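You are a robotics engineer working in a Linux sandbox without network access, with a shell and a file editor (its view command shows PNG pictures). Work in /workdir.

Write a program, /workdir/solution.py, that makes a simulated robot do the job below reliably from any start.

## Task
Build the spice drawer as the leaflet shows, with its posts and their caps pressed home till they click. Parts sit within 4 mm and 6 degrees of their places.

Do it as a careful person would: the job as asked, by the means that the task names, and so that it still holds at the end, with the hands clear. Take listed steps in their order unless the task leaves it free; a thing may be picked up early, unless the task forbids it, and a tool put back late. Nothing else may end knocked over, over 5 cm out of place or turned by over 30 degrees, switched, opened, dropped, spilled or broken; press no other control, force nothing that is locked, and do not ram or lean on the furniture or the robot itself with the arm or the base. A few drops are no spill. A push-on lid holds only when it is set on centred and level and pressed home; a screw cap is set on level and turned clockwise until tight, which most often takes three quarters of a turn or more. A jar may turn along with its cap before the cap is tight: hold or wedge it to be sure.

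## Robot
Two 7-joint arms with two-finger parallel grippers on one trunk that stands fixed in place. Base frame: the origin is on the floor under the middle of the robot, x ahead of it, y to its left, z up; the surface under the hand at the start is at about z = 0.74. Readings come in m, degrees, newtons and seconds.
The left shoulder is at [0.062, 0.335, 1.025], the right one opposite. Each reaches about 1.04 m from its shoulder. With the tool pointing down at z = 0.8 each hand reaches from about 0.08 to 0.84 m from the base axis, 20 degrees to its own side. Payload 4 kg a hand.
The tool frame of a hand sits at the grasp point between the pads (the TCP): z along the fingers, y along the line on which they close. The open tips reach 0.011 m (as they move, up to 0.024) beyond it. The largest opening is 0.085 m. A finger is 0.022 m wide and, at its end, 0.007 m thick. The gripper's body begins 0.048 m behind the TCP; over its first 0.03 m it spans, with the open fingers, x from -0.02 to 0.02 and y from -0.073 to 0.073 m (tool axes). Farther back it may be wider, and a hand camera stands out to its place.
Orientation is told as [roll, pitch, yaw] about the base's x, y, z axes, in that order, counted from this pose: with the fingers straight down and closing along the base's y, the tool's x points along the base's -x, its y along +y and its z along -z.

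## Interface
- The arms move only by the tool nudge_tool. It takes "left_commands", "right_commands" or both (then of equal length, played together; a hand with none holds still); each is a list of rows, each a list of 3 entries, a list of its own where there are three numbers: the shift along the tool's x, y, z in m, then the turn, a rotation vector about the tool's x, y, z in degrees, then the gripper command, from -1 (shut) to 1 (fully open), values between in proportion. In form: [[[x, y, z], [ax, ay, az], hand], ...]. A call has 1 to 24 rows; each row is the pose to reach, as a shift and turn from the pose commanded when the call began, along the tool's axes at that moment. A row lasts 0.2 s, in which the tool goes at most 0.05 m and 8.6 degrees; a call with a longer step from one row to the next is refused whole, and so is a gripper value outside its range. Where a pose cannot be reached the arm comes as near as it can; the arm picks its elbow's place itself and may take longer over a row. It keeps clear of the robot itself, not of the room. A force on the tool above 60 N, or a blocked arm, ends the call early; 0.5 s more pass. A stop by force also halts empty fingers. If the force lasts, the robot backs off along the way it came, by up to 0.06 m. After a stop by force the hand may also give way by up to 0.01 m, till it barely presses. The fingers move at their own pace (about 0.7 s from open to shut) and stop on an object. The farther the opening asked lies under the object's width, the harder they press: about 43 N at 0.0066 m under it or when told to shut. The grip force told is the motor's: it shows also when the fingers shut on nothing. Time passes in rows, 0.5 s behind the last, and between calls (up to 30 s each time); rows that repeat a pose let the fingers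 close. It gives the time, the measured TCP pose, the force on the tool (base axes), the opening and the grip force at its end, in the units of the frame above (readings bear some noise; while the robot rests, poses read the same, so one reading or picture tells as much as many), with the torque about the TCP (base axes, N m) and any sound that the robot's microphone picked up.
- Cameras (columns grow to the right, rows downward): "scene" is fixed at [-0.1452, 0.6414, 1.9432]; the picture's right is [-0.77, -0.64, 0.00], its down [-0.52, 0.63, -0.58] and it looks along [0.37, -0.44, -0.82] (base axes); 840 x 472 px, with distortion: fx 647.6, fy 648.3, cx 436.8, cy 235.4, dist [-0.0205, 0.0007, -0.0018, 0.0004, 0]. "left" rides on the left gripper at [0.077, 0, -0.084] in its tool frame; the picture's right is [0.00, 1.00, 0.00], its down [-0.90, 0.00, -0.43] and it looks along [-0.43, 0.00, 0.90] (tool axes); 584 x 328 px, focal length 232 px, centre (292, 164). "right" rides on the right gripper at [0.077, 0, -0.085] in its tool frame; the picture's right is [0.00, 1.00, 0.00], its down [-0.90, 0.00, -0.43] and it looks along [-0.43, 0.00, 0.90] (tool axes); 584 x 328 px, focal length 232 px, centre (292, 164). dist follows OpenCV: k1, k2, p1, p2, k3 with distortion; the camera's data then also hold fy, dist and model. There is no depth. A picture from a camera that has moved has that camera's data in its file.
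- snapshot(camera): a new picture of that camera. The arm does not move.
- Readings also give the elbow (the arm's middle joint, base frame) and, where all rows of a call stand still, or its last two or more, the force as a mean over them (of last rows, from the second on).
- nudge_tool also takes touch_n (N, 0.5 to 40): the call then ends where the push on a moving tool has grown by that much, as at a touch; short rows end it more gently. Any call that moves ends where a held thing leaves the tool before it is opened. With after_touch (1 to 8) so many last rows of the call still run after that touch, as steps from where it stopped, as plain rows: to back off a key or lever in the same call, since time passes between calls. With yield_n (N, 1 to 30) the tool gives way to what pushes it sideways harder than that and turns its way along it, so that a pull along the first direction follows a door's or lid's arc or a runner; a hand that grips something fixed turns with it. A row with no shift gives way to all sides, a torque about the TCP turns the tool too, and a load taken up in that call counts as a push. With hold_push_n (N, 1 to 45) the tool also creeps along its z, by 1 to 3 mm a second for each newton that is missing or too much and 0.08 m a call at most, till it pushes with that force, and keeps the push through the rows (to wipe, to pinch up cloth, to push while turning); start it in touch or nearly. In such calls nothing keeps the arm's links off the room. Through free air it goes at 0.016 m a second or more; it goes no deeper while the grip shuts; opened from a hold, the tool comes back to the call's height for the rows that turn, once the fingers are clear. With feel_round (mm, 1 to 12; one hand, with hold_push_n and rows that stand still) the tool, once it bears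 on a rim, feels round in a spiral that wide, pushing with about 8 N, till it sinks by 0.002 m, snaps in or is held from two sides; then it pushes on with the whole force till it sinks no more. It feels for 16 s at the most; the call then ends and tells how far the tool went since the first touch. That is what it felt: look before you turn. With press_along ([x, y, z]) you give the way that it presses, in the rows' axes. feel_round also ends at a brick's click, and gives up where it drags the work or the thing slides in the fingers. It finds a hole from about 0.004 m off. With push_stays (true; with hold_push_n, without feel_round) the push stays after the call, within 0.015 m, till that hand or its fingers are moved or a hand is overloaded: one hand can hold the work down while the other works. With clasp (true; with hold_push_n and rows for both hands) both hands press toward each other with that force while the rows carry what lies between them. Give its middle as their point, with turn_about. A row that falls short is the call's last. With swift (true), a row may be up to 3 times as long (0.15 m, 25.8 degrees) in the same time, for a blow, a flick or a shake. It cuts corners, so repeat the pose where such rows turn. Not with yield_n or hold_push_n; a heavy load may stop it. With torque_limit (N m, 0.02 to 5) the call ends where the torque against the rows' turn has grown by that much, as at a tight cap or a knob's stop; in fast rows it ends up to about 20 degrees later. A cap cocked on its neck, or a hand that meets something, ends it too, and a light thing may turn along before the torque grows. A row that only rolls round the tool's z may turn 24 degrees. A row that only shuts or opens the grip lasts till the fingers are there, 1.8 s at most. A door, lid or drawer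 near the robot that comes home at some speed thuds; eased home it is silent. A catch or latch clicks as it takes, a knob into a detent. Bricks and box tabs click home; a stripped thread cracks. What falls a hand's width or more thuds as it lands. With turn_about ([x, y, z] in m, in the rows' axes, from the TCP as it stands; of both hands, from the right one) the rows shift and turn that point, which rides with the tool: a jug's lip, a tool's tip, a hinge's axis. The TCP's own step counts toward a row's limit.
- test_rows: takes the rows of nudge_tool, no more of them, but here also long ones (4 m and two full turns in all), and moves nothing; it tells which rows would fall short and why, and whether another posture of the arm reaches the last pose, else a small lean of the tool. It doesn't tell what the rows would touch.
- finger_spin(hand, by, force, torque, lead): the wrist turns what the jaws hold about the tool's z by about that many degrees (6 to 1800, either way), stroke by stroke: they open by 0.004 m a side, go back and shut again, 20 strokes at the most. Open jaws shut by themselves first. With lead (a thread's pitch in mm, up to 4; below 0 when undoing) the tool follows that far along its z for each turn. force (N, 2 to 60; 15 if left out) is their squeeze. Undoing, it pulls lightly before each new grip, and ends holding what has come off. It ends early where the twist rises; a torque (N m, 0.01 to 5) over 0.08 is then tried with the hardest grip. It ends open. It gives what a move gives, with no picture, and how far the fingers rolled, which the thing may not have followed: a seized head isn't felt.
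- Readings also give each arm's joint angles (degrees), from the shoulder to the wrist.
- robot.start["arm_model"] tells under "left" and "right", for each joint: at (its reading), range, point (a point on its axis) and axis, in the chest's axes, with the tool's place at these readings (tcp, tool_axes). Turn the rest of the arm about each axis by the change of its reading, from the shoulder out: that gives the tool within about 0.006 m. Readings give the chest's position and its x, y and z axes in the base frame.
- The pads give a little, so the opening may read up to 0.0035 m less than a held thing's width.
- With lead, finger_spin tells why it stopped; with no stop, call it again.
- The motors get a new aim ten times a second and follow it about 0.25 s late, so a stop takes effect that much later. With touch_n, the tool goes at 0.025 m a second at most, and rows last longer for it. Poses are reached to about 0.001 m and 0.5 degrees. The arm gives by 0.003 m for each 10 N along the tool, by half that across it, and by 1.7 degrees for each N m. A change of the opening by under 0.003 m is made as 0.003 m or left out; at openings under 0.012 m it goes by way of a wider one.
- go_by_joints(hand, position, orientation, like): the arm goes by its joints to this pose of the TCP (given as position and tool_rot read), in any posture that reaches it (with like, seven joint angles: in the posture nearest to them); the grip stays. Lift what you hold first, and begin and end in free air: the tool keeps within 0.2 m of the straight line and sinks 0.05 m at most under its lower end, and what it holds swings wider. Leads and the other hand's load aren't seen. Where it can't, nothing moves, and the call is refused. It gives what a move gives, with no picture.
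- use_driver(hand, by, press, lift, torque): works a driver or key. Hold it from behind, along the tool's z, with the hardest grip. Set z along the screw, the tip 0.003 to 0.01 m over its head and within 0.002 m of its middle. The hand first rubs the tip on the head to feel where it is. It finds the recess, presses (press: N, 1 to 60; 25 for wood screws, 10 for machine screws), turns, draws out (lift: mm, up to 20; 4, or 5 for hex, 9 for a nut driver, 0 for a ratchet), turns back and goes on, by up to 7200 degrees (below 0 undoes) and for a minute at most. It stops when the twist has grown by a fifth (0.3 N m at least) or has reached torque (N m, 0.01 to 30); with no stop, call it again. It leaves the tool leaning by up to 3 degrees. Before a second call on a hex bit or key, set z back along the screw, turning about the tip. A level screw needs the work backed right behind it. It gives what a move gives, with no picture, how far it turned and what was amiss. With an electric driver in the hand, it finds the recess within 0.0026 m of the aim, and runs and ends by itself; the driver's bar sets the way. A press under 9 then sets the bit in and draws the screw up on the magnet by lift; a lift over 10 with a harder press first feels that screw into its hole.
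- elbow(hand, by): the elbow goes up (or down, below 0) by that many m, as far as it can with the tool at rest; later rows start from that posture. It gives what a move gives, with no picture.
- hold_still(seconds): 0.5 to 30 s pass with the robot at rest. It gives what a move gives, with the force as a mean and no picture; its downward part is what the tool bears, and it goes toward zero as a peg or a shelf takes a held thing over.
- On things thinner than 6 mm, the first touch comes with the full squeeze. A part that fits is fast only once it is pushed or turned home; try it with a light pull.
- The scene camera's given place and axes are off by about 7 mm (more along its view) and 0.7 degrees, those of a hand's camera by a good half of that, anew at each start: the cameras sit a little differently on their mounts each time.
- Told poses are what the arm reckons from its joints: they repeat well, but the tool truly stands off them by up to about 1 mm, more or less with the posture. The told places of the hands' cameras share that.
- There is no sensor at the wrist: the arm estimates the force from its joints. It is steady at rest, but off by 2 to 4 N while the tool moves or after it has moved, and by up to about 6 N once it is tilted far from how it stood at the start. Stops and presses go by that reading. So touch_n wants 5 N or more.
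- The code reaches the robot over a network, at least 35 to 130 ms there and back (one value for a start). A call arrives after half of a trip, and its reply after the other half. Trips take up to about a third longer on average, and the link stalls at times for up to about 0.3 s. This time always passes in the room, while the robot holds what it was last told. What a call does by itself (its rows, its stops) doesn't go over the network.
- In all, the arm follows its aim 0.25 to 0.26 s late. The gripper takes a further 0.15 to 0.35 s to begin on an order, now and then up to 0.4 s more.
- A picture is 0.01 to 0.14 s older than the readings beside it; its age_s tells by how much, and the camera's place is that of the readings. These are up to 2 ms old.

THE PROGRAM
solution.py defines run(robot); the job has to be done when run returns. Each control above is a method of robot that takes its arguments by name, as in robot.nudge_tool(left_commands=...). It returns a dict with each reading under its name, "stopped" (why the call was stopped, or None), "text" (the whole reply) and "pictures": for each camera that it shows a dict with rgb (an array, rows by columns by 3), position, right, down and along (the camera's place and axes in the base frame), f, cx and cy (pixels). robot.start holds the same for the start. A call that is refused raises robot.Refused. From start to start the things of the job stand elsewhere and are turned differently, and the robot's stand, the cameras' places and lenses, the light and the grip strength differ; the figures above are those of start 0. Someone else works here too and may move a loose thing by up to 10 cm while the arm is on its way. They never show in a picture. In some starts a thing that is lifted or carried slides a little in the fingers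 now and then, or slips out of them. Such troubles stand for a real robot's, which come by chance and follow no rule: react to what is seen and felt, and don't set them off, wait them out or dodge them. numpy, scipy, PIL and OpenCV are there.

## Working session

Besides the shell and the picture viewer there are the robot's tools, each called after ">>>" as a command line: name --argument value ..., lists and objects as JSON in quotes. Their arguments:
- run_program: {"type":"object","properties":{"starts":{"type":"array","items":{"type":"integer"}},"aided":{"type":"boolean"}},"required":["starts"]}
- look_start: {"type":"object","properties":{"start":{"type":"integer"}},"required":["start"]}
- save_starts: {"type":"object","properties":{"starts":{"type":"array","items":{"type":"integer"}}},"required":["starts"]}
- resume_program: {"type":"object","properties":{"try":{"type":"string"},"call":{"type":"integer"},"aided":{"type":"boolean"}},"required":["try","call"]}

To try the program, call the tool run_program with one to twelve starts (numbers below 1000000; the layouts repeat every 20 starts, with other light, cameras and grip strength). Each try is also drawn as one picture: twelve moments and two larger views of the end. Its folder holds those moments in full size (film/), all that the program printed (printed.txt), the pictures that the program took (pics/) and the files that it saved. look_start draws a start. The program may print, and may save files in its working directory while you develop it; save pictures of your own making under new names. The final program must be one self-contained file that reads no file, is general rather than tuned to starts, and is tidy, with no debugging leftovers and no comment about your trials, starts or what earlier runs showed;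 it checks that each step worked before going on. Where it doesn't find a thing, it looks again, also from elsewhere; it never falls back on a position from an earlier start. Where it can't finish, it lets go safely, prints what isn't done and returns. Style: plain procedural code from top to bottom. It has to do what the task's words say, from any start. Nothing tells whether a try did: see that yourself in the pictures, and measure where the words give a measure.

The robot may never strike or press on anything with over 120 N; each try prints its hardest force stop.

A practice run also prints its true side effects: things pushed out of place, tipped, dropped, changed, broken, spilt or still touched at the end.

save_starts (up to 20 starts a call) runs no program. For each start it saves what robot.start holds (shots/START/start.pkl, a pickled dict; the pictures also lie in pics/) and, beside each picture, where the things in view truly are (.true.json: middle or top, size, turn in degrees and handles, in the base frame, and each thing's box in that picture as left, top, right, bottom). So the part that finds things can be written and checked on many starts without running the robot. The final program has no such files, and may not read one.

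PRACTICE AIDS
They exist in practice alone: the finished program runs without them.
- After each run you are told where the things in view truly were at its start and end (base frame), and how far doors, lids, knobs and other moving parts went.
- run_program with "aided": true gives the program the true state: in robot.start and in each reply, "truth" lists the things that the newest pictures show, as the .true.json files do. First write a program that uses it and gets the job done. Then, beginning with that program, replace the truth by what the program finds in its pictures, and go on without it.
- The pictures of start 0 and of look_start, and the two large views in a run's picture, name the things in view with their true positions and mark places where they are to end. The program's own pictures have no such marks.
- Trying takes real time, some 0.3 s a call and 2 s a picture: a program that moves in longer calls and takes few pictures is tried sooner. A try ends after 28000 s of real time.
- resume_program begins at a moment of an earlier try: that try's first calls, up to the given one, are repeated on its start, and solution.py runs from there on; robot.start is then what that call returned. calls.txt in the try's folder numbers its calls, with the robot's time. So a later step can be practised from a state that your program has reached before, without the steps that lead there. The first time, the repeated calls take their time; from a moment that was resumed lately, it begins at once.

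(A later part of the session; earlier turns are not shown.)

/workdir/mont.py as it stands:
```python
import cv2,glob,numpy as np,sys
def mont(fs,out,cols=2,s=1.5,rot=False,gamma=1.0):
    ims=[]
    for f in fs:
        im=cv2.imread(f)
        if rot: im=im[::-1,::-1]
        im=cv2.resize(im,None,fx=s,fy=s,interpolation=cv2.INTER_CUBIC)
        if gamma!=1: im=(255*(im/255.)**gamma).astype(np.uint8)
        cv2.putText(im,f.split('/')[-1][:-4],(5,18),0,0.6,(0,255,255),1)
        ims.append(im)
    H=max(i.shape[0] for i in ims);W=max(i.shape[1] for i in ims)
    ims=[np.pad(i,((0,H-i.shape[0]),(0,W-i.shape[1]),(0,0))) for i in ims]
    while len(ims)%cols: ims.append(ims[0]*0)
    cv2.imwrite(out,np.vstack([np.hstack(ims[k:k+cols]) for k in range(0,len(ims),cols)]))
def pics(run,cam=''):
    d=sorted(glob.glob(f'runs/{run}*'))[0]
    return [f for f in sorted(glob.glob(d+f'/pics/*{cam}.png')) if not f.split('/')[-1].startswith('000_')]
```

>>> run_program --starts '[0]' --aided true

```text
start 0: the program ran to its end; ended at 37 s after 30 calls; force stops 0; side effects: none; picture: runs/004_start0/film.png
truly, at the start (base frame, m): drawer bottom middle [0.485, 0.0, 0.751], turned -90.0 degrees; drawer front middle [0.465, 0.218, 0.777], turned 0.0 degrees; drawer back middle [0.465, 0.278, 0.777], turned -180.0 degrees; drawer side middle [0.545, -0.215, 0.777], turned 0.0 degrees; long rail middle [0.43, 0.392, 0.747], turned 0.0 degrees; short rail middle [0.323, 0.017, 0.747], turned -99.0 degrees; drawer side middle [0.545, -0.26, 0.777], turned 0.0 degrees; long rail middle [0.444, 0.482, 0.747], turned 179.0 degrees; short rail middle [0.315, -0.273, 0.747], turned 82.0 degrees; short divider middle [0.545, -0.305, 0.773], turned 0.0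 degrees; short divider middle [0.545, -0.35, 0.773], turned 0.0 degrees; short divider middle [0.545, -0.395, 0.773], turned 0.0 degrees; long divider middle [0.465, 0.33, 0.773], turned 0.0 degrees; corner post middle [0.405, -0.22, 0.796], turned -90.0 degrees; corner post middle [0.405, -0.28, 0.796], turned -90.0 degrees; corner post middle [0.405, -0.34, 0.796], turned -90.0 degrees
truly, at the end (base frame, m): drawer bottom middle [0.485, 0.0, 0.751], turned -90.0 degrees; drawer front middle [0.465, 0.218, 0.777], turned 0.0 degrees; drawer back middle [0.465, 0.278, 0.777], turned -180.0 degrees; drawer side middle [0.545, -0.215, 0.777], turned 0.0 degrees; long rail middle [0.43, 0.392, 0.747], turned 0.0 degrees; short rail middle [0.323, 0.017, 0.747], turned -99.0 degrees; drawer side middle [0.545, -0.26, 0.777], turned 0.0 degrees; long rail middle [0.444, 0.482, 0.747], turned 179.0 degrees; short rail middle [0.315, -0.273, 0.747], turned 82.0 degrees; short divider middle [0.545, -0.305, 0.773], turned 0.0 degrees; short divider middle [0.545, -0.35, 0.773], turned 0.0 degrees; short divider middle [0.545, -0.395, 0.773], turned 0.0 degrees; long divider middle [0.465, 0.33, 0.773], turned 0.0 degrees; corner post middle [0.405, -0.22, 0.796], turned -90.0 degrees; corner post middle [0.405, -0.28, 0.796], turned -90.0 degrees; corner post middle [0.405, -0.34, 0.796], turned -90.0 degrees
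right [0.44, -0.25, 0.88] [0.4393, -0.2498, 0.8795] [-0.1, 0.1, 0.1] [-32.8, 45.7, -72.8, 110.2, 49.6, 64.0, 119.4] [360.0, -70.0]
right [0.37, -0.25, 0.885] [0.3695, -0.2508, 0.8849] [0.0, -0.1, 0.0] [-38.0, 40.1, -78.7, 121.8, 47.4, 59.3, 113.7] [360.0, -90.0]
right [0.32, -0.25, 0.83] [0.3364, -0.2503, 0.8486] [0.1, -17.1, 0.0] [-26.2, 24.0, -62.5, 145.2, 78.2, 30.6, 76.7] [260.0, -100.0]
right [0.56, -0.28, 0.86] [0.5785, -0.2807, 0.843] [0.0, 8.5, 0.0] [-23.2, 62.4, -64.2, 75.4, 50.0, 81.6, 140.0] [360.0, -40.0]
right [0.545, -0.13, 0.85] [0.5621, -0.1296, 0.8362] [-8.1, 0.1, -90.2] [-0.4, 55.8, -43.3, 72.2, 32.1, 72.1, 47.0] [280.0, -140.0]
right [0.545, -0.17, 0.86] [0.5632, -0.1703, 0.8463] [-8.8, -19.7, -87.1] [10.0, 57.0, -35.6, 66.0, 40.3, 86.3, 43.9] [280.0, -140.0]
right [0.42, -0.13, 0.89] [0.4443, -0.1301, 0.8934] [0.1, 8.3, 0.3] [-12.3, 51.4, -69.4, 93.1, 42.4, 75.4, 115.5] [360.0, -80.0]
right [0.42, -0.11, 0.79] [0.4292, -0.1102, 0.7937] [-0.1, 8.4, 0.1] [-7.0, 59.1, -62.2, 99.5, 50.7, 63.7, 107.5] [360.0, -80.0]
right [0.33, -0.0, 0.785] [0.3393, 0.0002, 0.8019] [-0.1, 8.3, 0.0] [10.4, 57.3, -61.8, 100.5, 48.7, 60.6, 90.8] [360.0, -100.0]
left [0.465, 0.35, 0.87] [0.4494, 0.3489, 0.9007] [0.0, 0.1, -68.2] [-40.4, 85.9, -120.6, 108.4, 75.1, 117.4, 175.4] [0.0, -360.0]
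left [0.465, 0.22, 0.86] [0.4972, 0.2281, 0.8914] [0.1, 0.3, -68.3] [-26.0, 77.4, -105.6, 97.8, 75.1, 103.6, 173.0] [0.0, -360.0]
left [0.465, 0.22, 0.86] [0.4972, 0.2288, 0.8915] [0.3, -0.1, 21.8] [-28.2, 68.9, -95.5, 97.7, 68.3, 92.6, 87.1] [90.0, -360.0]
left [0.465, 0.22, 0.86] [0.4976, 0.2284, 0.8907] [-0.2, -0.3, 111.8] [-28.3, 57.5, -81.7, 97.9, 58.6, 79.0, 4.2] [180.0, -290.0]
```

```bash
cd /workdir; python3 -c "
from mont import *
f=pics('004'); print(len(f))
mont(f[:6],'v/a.png',gamma=0.7); mont(f[6:],'v/b.png',gamma=0.7)"
```

```text
13
```

View /workdir/v/a.png

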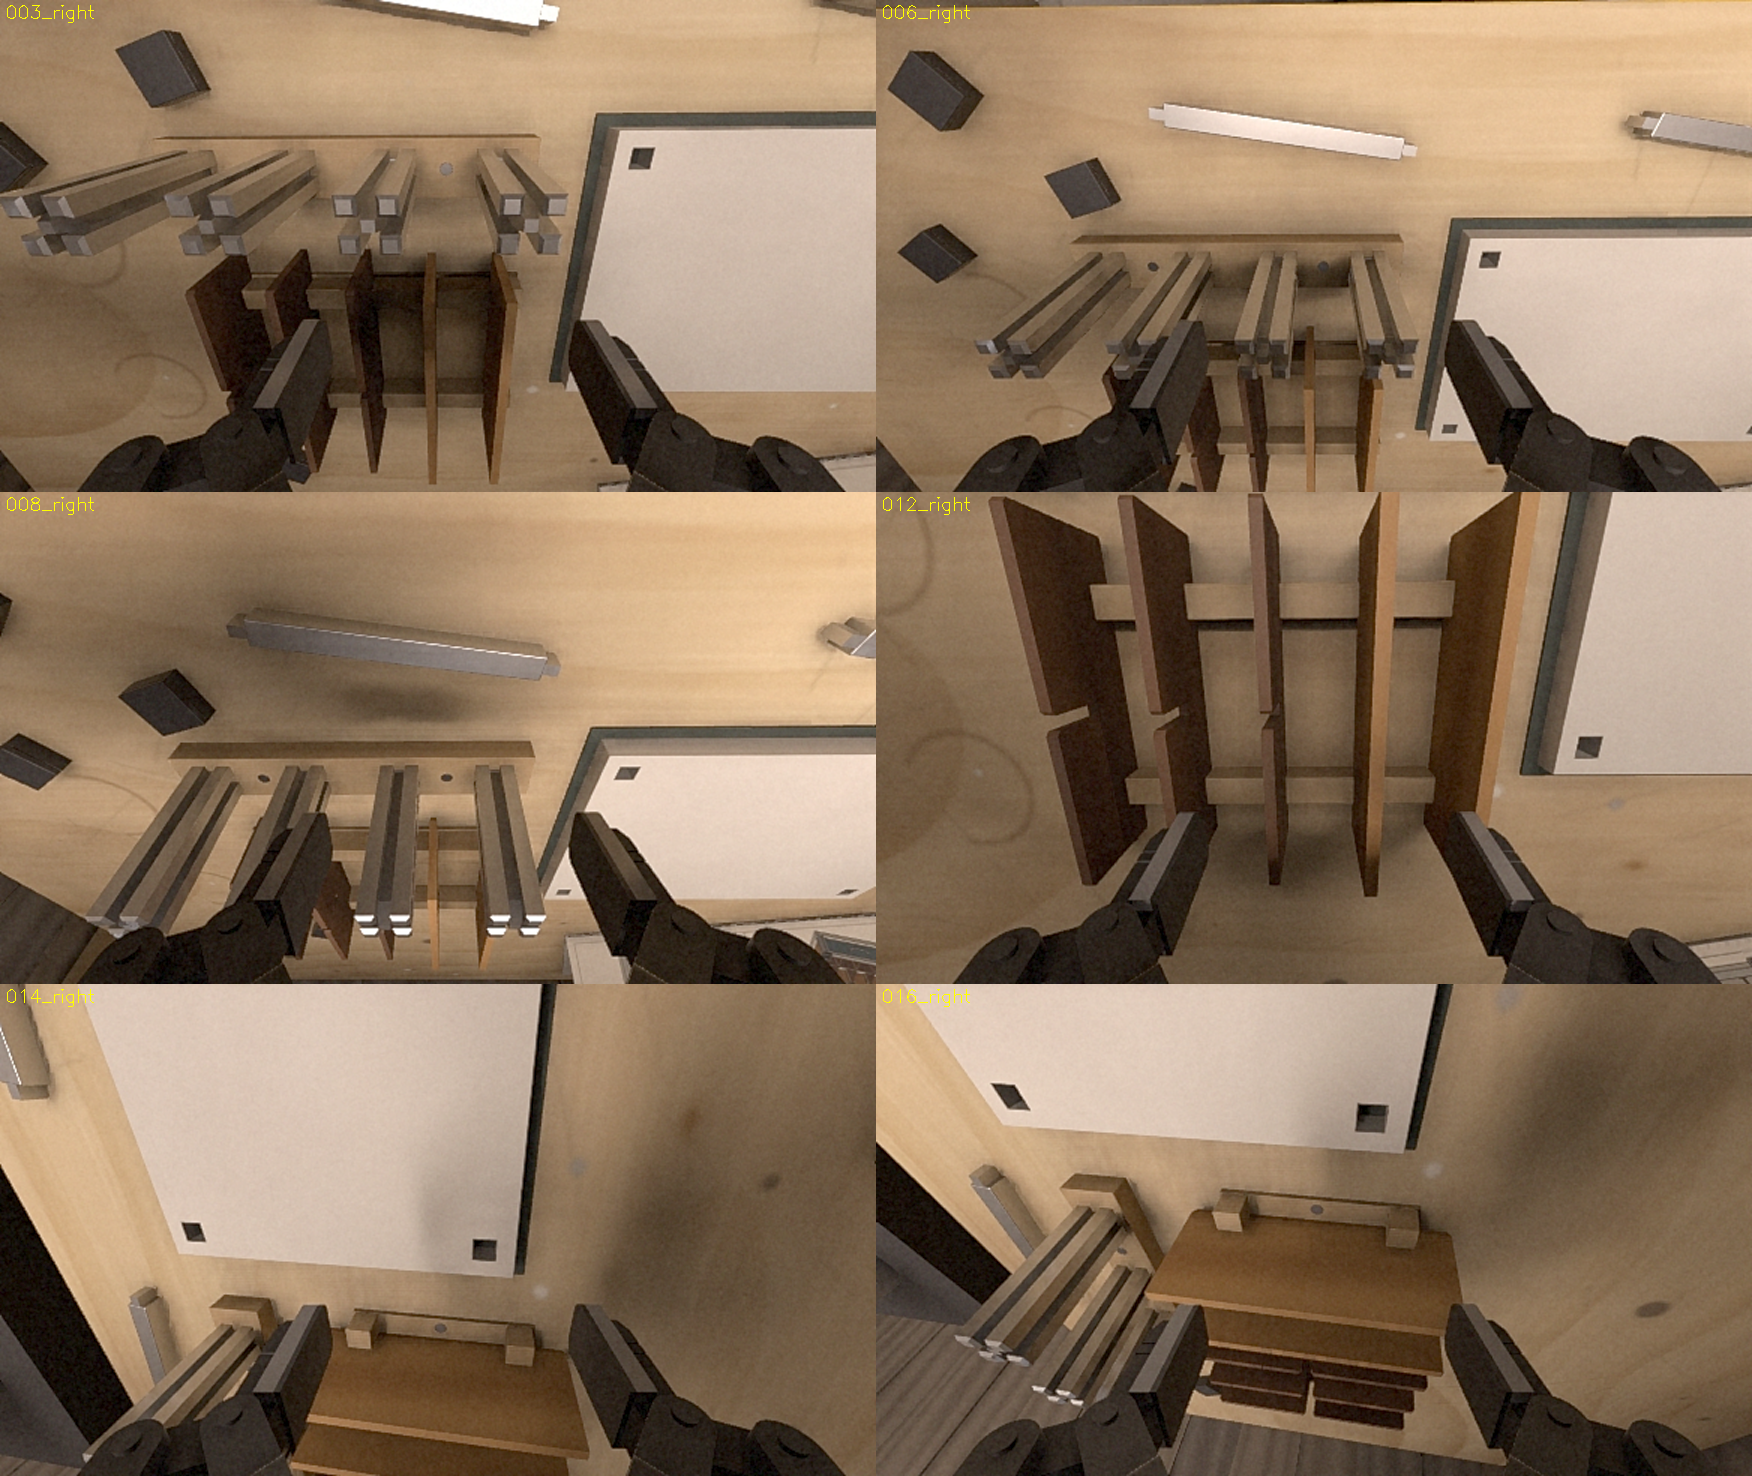

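View /workdir/v/b.png

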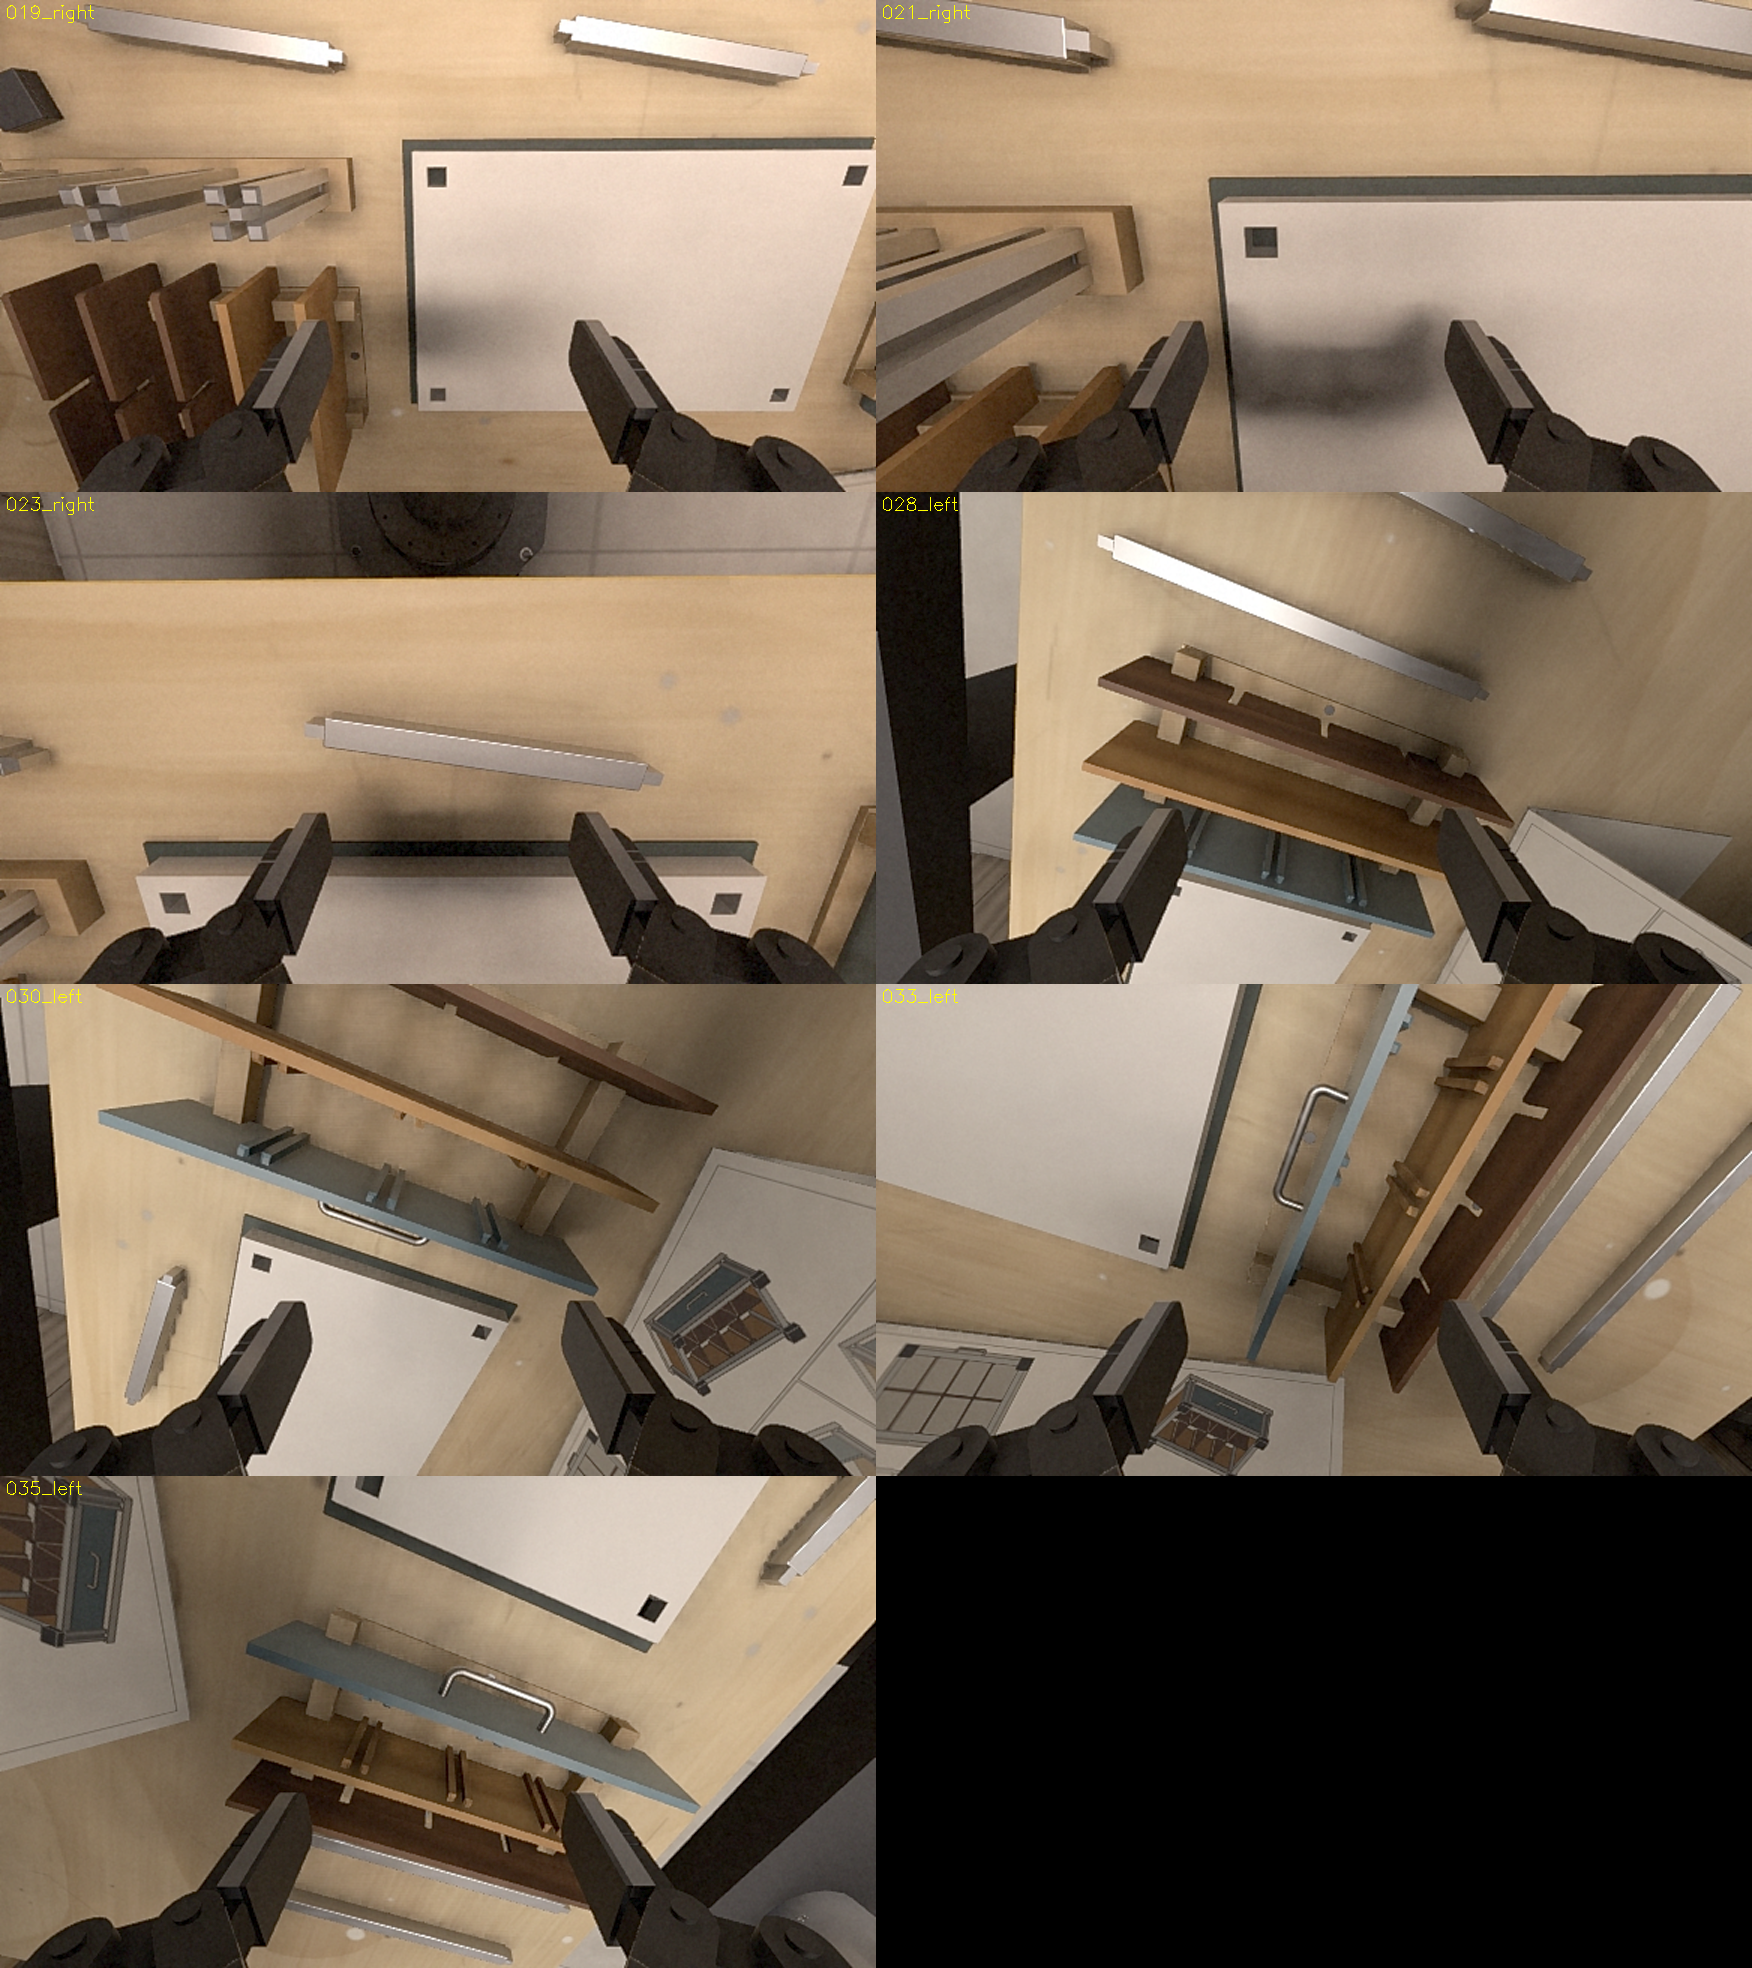

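```bash
cd /workdir; cat > lib0.py <<'EOF'
import numpy as np, pickle, time
from scipy.spatial.transform import Rotation as Rot
np.set_printoptions(precision=4,suppress=True,linewidth=170)
R0 = np.diag([-1.0, 1.0, -1.0])
class S: pass
def rpy(r,p,y): return Rot.from_euler('xyz',[r,p,y],degrees=True).as_matrix() @ R0
def ori(head,tilt=0):
    h,t=np.radians([head,tilt]); H=np.array([np.cos(h),np.sin(h),0]); Z=np.array([0,0,1.])
    x=np.cos(t)*H+np.sin(t)*Z; z=np.sin(t)*H-np.cos(t)*Z
    return np.column_stack([x,np.cross(z,x),z])
def init(robot):
    S.robot=robot; S.last=robot.start
    S.cmd={h:meas(h) for h in ('left','right')}
    S.grip={h:(1.0 if S.last[h+'_finger_force']<5 else -1.0) for h in ('left','right')}
    S.ht={}
    for h in S.cmd:
        R=S.cmd[h][1]
        hd=np.degrees(np.arctan2(R[0,1],-R[1,1])); hd=np.degrees(np.arctan2(R[1,0],R[0,0]))
        hd=(hd+100)%360-100 if h=='right' else (hd+260)%360-260
        S.ht[h]=(hd,np.degrees(np.arcsin(R[2,0])))
    S.log=[]
def meas(h): return np.array(S.last[h+'_position']), rpy(*S.last[h+'_tool_rot'])
def err(h):
    p,R=meas(h); q,Q=S.cmd[h]
    return np.r_[(p-q)*1000,Rot.from_matrix(R@Q.T).as_rotvec(degrees=True)].round(2)
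def move(h,p,head=None,tilt=None,grip=None,step=0.04,hold=0,**kw):
    p0,Ra=S.cmd[h]; h0,t0=S.ht[h]
    head=h0 if head is None else head; tilt=t0 if tilt is None else tilt
    g=S.grip[h] if grip is None else grip
    p=np.array(p,float)
    n=max(1,int(np.ceil(max(np.linalg.norm(p-p0)/step,np.hypot(head-h0,tilt-t0)/7.5))))
    poses=[(p0+(p-p0)*k/n, ori(h0+(head-h0)*k/n,t0+(tilt-t0)*k/n)) for k in range(1,n+1)]
    poses+=[poses[-1]]*hold
    S.ht[h]=(head,tilt)
    while poses:
        ch,poses=poses[:24],poses[24:]
        pc,Rc=S.cmd[h]
        rows=[[(Rc.T@(q-pc)).tolist(),Rot.from_matrix(Rc.T@Q).as_rotvec(degrees=True).tolist(),g] for q,Q in ch]
        S.last=S.robot.nudge_tool(**{h+'_commands':rows},**kw)
        S.grip[h]=g
        S.cmd[h]=ch[-1]
        if S.last['stopped']:
            print('STOP',S.last['stopped']); S.cmd[h]=meas(h); return S.last
        e=err(h)
        if not kw and (np.linalg.norm(e[:3])>4 or np.linalg.norm(e[3:])>1.5) and np.linalg.norm(S.last[h+'_force'])<8:
            print('SHORT',e,extra()); S.cmd[h]=meas(h); return S.last
    return S.last
def extra():
    return [l for l in S.last['text'].split('\n') if not l.startswith(('left_','right_','time','chest'))]
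def snap(h,tag=''):
    r=S.robot.snapshot(camera=h)
    S.log.append(dict(hand=h,tag=tag,pic=r['pictures'][h],read={k:v for k,v in S.last.items() if k not in('pictures','text')},cmd=S.cmd.get(h)))
    return r
def save(name='log.pkl'): pickle.dump(S.log,open(name,'wb'))
CAM=np.array([0.077,0,-0.084])
ALONG=np.array([-0.4309,0,0.9024])
def lookat(target,d,head,tilt):
    R=ori(head,tilt)
    return np.array(target)-R@ALONG*d-R@CAM
def gw(w): return float(np.clip(w/0.085*2-1,-1,1))
EOF
cat > ex1.py <<'EOF'
def run(robot):
    init(robot)
    for h,o,sg in (('right','left',1),('left','right',-1)):
        move(o,[0.35,0.45*sg,1.05])
        c=np.array([0.485,0,0.759])
        for hd,t,d,off in [(180,0,0.27,(0,0)),(135,0,0.27,(0,0)),(90,0,0.3,(0,0)),(90,30,0.3,(0,0)),(45,30,0.28,(0,0)),(0,30,0.25,(0,0)),(0,45,0.25,(0,0)),(0,0,0.25,(0,0)),(-45,15,0.27,(0,0)),
                 (0,30,0.17,(0.06,0.12)),(0,30,0.17,(0.06,-0.12)),(0,30,0.17,(-0.11,-0.12)),(0,30,0.17,(-0.11,0.12)),(90,30,0.19,(0,0.1)),(90,30,0.19,(0,-0.13))]:
            r=move(h,lookat(c+[off[0],off[1]*sg,0],d,hd*sg,t),hd*sg,t)
            e=err(h)
            S.last=robot.hold_still(seconds=0.5)
            print(h,hd,t,e,err(h),r[h+'_joint angles'],r[h+'_force'])
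            snap(h)
        if h=='right':
            for k in range(5):
                move(h,S.cmd[h][0]+[0.0003,0,0]); print('small',S.last[h+'_position'],err(h))
            for k in range(5):
                move(h,S.cmd[h][0]-[0.0003,0,0]); print('small',S.last[h+'_position'],err(h))
            for k in range(3):
                move(h,S.cmd[h][0]+[0,0,0.03]); print('up',S.last[h+'_position'],err(h))
            for k in range(3):
                move(h,S.cmd[h][0]-[0,0,0.03]); print('dn',S.last[h+'_position'],err(h))
        move(h,S.cmd[h][0]+[0,0,0.1])
    save()
EOF
cat lib0.py ex1.py > solution.py
```

```text
(no output)
```

>>> run_program --starts '[0]' --aided true

```text
start 0: the program ran to its end; ended at 127 s after 110 calls; force stops 0; side effects: none; picture: runs/005_start0/film.png
truly, at the start (base frame, m): drawer bottom middle [0.485, 0.0, 0.751], turned -90.0 degrees; drawer front middle [0.465, 0.218, 0.777], turned 0.0 degrees; drawer back middle [0.465, 0.278, 0.777], turned -180.0 degrees; drawer side middle [0.545, -0.215, 0.777], turned 0.0 degrees; long rail middle [0.43, 0.392, 0.747], turned 0.0 degrees; short rail middle [0.323, 0.017, 0.747], turned -99.0 degrees; drawer side middle [0.545, -0.26, 0.777], turned 0.0 degrees; long rail middle [0.444, 0.482, 0.747], turned 179.0 degrees; short rail middle [0.315, -0.273, 0.747], turned 82.0 degrees; short divider middle [0.545, -0.305, 0.773], turned 0.0 degrees; short divider middle [0.545, -0.35, 0.773], turned 0.0 degrees; short divider middle [0.545, -0.395, 0.773], turned 0.0 degrees; long divider middle [0.465, 0.33, 0.773], turned 0.0 degrees; corner post middle [0.405, -0.22, 0.796], turned -90.0 degrees; corner post middle [0.405, -0.28, 0.796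], turned -90.0 degrees; corner post middle [0.405, -0.34, 0.796], turned -90.0 degrees
truly, at the end (base frame, m): drawer bottom middle [0.485, 0.0, 0.751], turned -90.0 degrees; drawer front middle [0.465, 0.218, 0.777], turned 0.0 degrees; drawer back middle [0.465, 0.278, 0.777], turned -180.0 degrees; drawer side middle [0.545, -0.215, 0.777], turned 0.0 degrees; long rail middle [0.43, 0.392, 0.747], turned 0.0 degrees; short rail middle [0.323, 0.017, 0.747], turned -99.0 degrees; drawer side middle [0.545, -0.26, 0.777], turned 0.0 degrees; long rail middle [0.444, 0.482, 0.747], turned 179.0 degrees; short rail middle [0.315, -0.273, 0.747], turned 82.0 degrees; short divider middle [0.545, -0.305, 0.773], turned 0.0 degrees; short divider middle [0.545, -0.35, 0.773], turned 0.0 degrees; short divider middle [0.545, -0.395, 0.773], turned 0.0 degrees; long divider middle [0.465, 0.33, 0.773], turned 0.0 degrees; corner post middle [0.405, -0.22, 0.796], turned -90.0 degrees; corner post middle [0.405, -0.28, 0.796], turned -90.0 degrees; corner post middle [0.405, -0.34, 0.796], turned -90.0 degrees
26  0.05]
up [0.485, -0.1702, 0.9278] [ 0.   -0.69  0.63 -0.1  -0.26  0.05]
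dn [0.4847, -0.1692, 0.8976] [-0.3   0.31  0.43  0.   -0.09  0.15]
dn [0.4848, -0.1698, 0.867] [-0.2  -0.29 -0.17 -0.1  -0.17  0.1 ]
dn [0.4849, -0.1696, 0.8366] [-0.1  -0.09 -0.57  0.   -0.09  0.15]
left 180 0 [0.54 0.3  0.55 0.   0.   0.1 ] [0.44 0.3  0.45 0.   0.   0.1 ] [11.1, 44.5, -54.2, 83.6, 37.1, 70.9, 110.2] [-1.4, 0.0, 0.2]
left 135 0 [ 0.32  0.82 -0.15 -0.21  0.07 -0.1 ] [ 0.32  0.92 -0.05 -0.21  0.07  0.  ] [19.3, 43.3, -42.1, 78.0, 29.2, 69.6, 71.5] [-0.2, 0.4, 0.2]
left 90 0 [ 0.2   0.17  0.48  0.1  -0.2  -0.  ] [ 0.3   0.47  0.78  0.1  -0.3  -0.1 ] [27.5, 43.5, -30.2, 66.1, 21.2, 75.5, 34.1] [-1.1, -1.0, -1.7]
left 90 30 [-0.1  -0.69  0.16 -0.    0.09  0.05] [-0.1  -0.59  0.16 -0.    0.09  0.05] [-16.3, 37.4, -52.3, 98.0, 2.9, 42.9, 62.3] [-0.3, -1.3, -0.6]
left 45 30 [ 0.   -0.7   0.5  -0.11  0.25  0.15] [ 0.   -0.7   0.4   0.01  0.13 -0.05] [19.7, 18.6, -17.1, 119.2, 0.3, 13.4, 10.0] [0.6, 0.7, -0.9]
left 0 30 [-0.01 -0.1  -0.79 -0.26  0.   -0.25] [ 0.09 -0.3  -0.59 -0.26  0.   -0.25] [85.7, 31.6, 43.3, 112.8, 4.0, 23.0, -54.1] [-0.8, 0.0, -0.6]
left 0 45 [-0.2   0.2  -0.85 -0.   -0.1  -0.1 ] [ 0.1   0.2  -0.85  0.07 -0.1  -0.13] [97.6, 36.3, 40.3, 124.4, 70.9, 19.4, -133.7] [-1.0, 1.4, -1.8]
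left 0 0 [ 0.18  0.    0.9  -0.1   0.1  -0.1 ] [-0.13  0.4   0.1   0.    0.   -0.  ] [25.3, 43.0, -19.8, 72.8, 14.4, 66.6, -45.9] [-0.9, 0.7, -0.1]
left -45 15 [ 0.45  0.05  0.11 -0.07 -0.21 -0.25] [ 0.05  0.25 -0.09 -0.07 -0.07  0.17] [46.0, 36.8, -1.1, 79.6, 17.5, 64.9, -99.3] [0.3, 0.2, -1.7]
left 0 30 [-0.25  0.5  -0.34  0.    0.2  -0.2 ] [-0.05  0.4  -0.44  0.    0.2  -0.  ] [56.9, 48.0, 0.2, 86.6, 44.1, 36.4, -90.8] [-1.8, -0.4, -0.4]
left 0 30 [-0.95  1.    0.36 -0.09  0.   -0.15] [-0.45  0.5   0.06  0.09 -0.1  -0.05] [59.3, 37.0, 33.5, 123.8, 61.9, -2.8, -98.2] [-2.2, 0.9, -0.5]
left 0 30 [-0.05  0.2  -0.14 -0.   -0.3  -0.  ] [ 0.45 -0.1  -0.24  0.09 -0.1  -0.05] [100.0, 38.7, 57.5, 145.3, 43.7, -11.0, -99.2] [0.1, -0.2, -1.9]
left 0 30 [-0.55  0.8  -1.14  0.17 -0.1  -0.1 ] [-0.45  0.8  -0.04  0.09 -0.2  -0.05] [88.5, 43.0, 21.1, 102.6, 29.5, 31.0, -98.5] [-0.2, 0.4, -2.1]
left 90 30 [ 0.4   0.29 -0.27  0.    0.17 -0.1 ] [ 0.2   0.19 -0.47 -0.    0.   -0.  ] [-8.2, 68.2, -74.7, 95.5, 62.4, 44.2, 12.1] [-1.3, -0.5, 0.2]
left 90 30 [ 0.4  -0.01  0.13  0.1   0.09 -0.05] [ 0.4  -0.01  0.13  0.1   0.09 -0.05] [-41.5, 71.3, -82.9, 107.8, 57.5, 51.8, 33.8] [-1.9, -0.5, 0.4]
```

```bash
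cd /workdir; head -32 runs/005_start0/printed.txt; ls runs/005_start0; python3 -c "
from mont import *
f=pics('005','right'); print(len(f))
mont(f[:15],'v/a.png',cols=3,s=0.9,gamma=0.8)"
```

```text
right 180 0 [ 0.84 -0.9   0.45  0.    0.    0.1 ] [ 0.74 -1.    0.25  0.    0.    0.1 ] [7.4, 49.4, -64.6, 83.6, 45.2, 75.5, 104.6] [-0.5, -0.5, 0.1]
right 135 0 [ 0.32 -0.82  0.55 -0.07  0.07  0.1 ] [ 0.42 -1.02  0.85 -0.14 -0.    0.1 ] [15.0, 47.5, -53.6, 77.4, 38.2, 73.9, 65.2] [-0.7, -0.7, 0.0]
right 90 0 [ 0.1  -1.67  0.28 -0.    0.3   0.  ] [ 0.3  -1.07  0.98 -0.    0.2   0.1 ] [22.4, 46.4, -41.9, 65.7, 29.4, 78.1, 29.1] [-1.2, -0.9, 0.4]
right 90 30 [ 0.3  -1.31 -0.04  0.    0.09 -0.15] [ 0.7  -1.51  0.36  0.   -0.17 -0.  ] [-21.4, 42.9, -63.6, 97.9, 16.7, 44.1, 50.4] [0.5, 0.5, -0.5]
right 45 30 [ 0.1  -0.4  -0.2  -0.07  0.07  0.1 ] [ 0.1  -0.4  -0.3  -0.07  0.07  0.1 ] [13.3, 19.7, -25.2, 119.1, 13.9, 13.7, -2.6] [0.0, -0.1, -0.4]
right 0 30 [-0.61 -0.2   0.21  0.17 -0.   -0.2 ] [-0.31 -0.2   0.11  0.17 -0.   -0.1 ] [78.9, 29.2, 32.7, 112.3, 19.4, 24.7, -68.9] [-2.0, -2.5, -0.6]
right 0 45 [-0.2   0.1  -0.25  0.    0.1  -0.  ] [ 0.3  -0.2  -0.15 -0.07  0.1  -0.07] [100.6, 37.7, 45.1, 124.3, 64.9, 16.4, -128.2] [-2.8, -0.9, 0.5]
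right 0 0 [ 0.57 -0.2   1.    0.1   0.1   0.1 ] [ 0.48 -0.4   0.2  -0.    0.1   0.  ] [25.9, 42.8, -18.6, 72.8, 13.5, 66.5, -45.2] [-0.5, -2.1, 0.6]
right -45 15 [-0.55  0.05  0.31 -0.07 -0.21  0.13] [-0.35 -0.05 -0.09 -0.14 -0.14  0.3 ] [46.9, 36.7, 0.2, 79.7, 16.7, 64.9, -98.9] [-2.1, -1.3, 0.0]
right 0 30 [-0.65 -0.4  -0.34  0.   -0.1   0.1 ] [-0.15 -0.6   0.06  0.09  0.    0.05] [58.7, 48.0, 3.1, 86.9, 41.6, 35.2, -89.3] [-1.6, -1.1, 0.1]
right 0 30 [-0.25 -0.7   0.36  0.17  0.    0.2 ] [ 0.05 -0.5   0.26  0.09  0.    0.05] [59.1, 36.9, 33.0, 123.7, 60.2, -2.6, -96.5] [-2.0, -1.2, -0.5]
right 0 30 [-0.45 -0.5  -0.14  0.09 -0.2   0.05] [ 0.25 -0.4  -0.34  0.09  0.    0.05] [99.5, 38.2, 56.7, 145.3, 41.3, -10.6, -96.6] [-2.7, -0.5, -0.4]
right 0 30 [-0.15 -0.6  -0.54 -0.17 -0.   -0.1 ] [-0.15 -0.4  -0.14  0.09 -0.1   0.05] [88.9, 43.1, 21.8, 102.4, 28.2, 31.1, -97.4] [-2.3, -1.4, -0.4]
right 90 30 [ 0.2   0.01 -0.07  0.   -0.09  0.15] [-0.2   0.01 -0.17 -0.1  -0.17  0.1 ] [-8.1, 68.0, -74.6, 95.6, 62.6, 44.1, 12.1] [0.0, 1.1, 0.2]
right 90 30 [-0.8  -0.09 -0.47  0.2  -0.17  0.1 ] [ 0.   -0.39 -0.17 -0.1  -0.17  0.1 ] [-41.8, 71.4, -82.9, 108.3, 57.8, 51.4, 33.8] [-1.7, 1.0, 0.0]
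small [0.485, -0.1699, 0.8369] [-0.3  -0.39 -0.27 -0.1  -0.17  0.1 ]
small [0.485, -0.1699, 0.8369] [-0.6  -0.39 -0.27 -0.1  -0.17  0.1 ]
small [0.485, -0.1699, 0.8369] [-0.9  -0.39 -0.27 -0.1  -0.17  0.1 ]
small [0.4865, -0.1699, 0.8369] [ 0.3  -0.39 -0.27 -0.1  -0.17  0.1 ]
small [0.4866, -0.17, 0.837] [ 0.1  -0.49 -0.17 -0.1  -0.17  0.1 ]
small [0.4866, -0.17, 0.8369] [ 0.4  -0.49 -0.27 -0.1  -0.17  0.1 ]
small [0.4866, -0.17, 0.837] [ 0.7  -0.49 -0.17 -0.1  -0.17  0.1 ]
small [0.486, -0.1701, 0.8371] [ 0.4  -0.59 -0.07 -0.1  -0.17  0.1 ]
small [0.4858, -0.1698, 0.837] [ 0.5  -0.29 -0.17 -0.1  -0.17  0.1 ]
small [0.4859, -0.1699, 0.837] [ 0.9  -0.39 -0.17 -0.1  -0.17  0.1 ]
up [0.4846, -0.1694, 0.8674] [-0.4   0.11  0.23 -0.1  -0.26  0.05]
up [0.4851, -0.17, 0.8977] [ 0.1  -0.49  0.53 -0.1  -0.26  0.05]
up [0.485, -0.1702, 0.9278] [ 0.   -0.69  0.63 -0.1  -0.26  0.05]
dn [0.4847, -0.1692, 0.8976] [-0.3   0.31  0.43  0.   -0.09  0.15]
dn [0.4848, -0.1698, 0.867] [-0.2  -0.29 -0.17 -0.1  -0.17  0.1 ]
dn [0.4849, -0.1696, 0.8366] [-0.1  -0.09 -0.57  0.   -0.09  0.15]
left 180 0 [0.54 0.3  0.55 0.   0.   0.1 ] [0.44 0.3  0.45 0.   0.   0.1 ] [11.1, 44.5, -54.2, 83.6, 37.1, 70.9, 110.2] [-1.4, 0.0, 0.2]
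calls.txt
film
film.png
log.pkl
pics
printed.txt
solution.py
15
```

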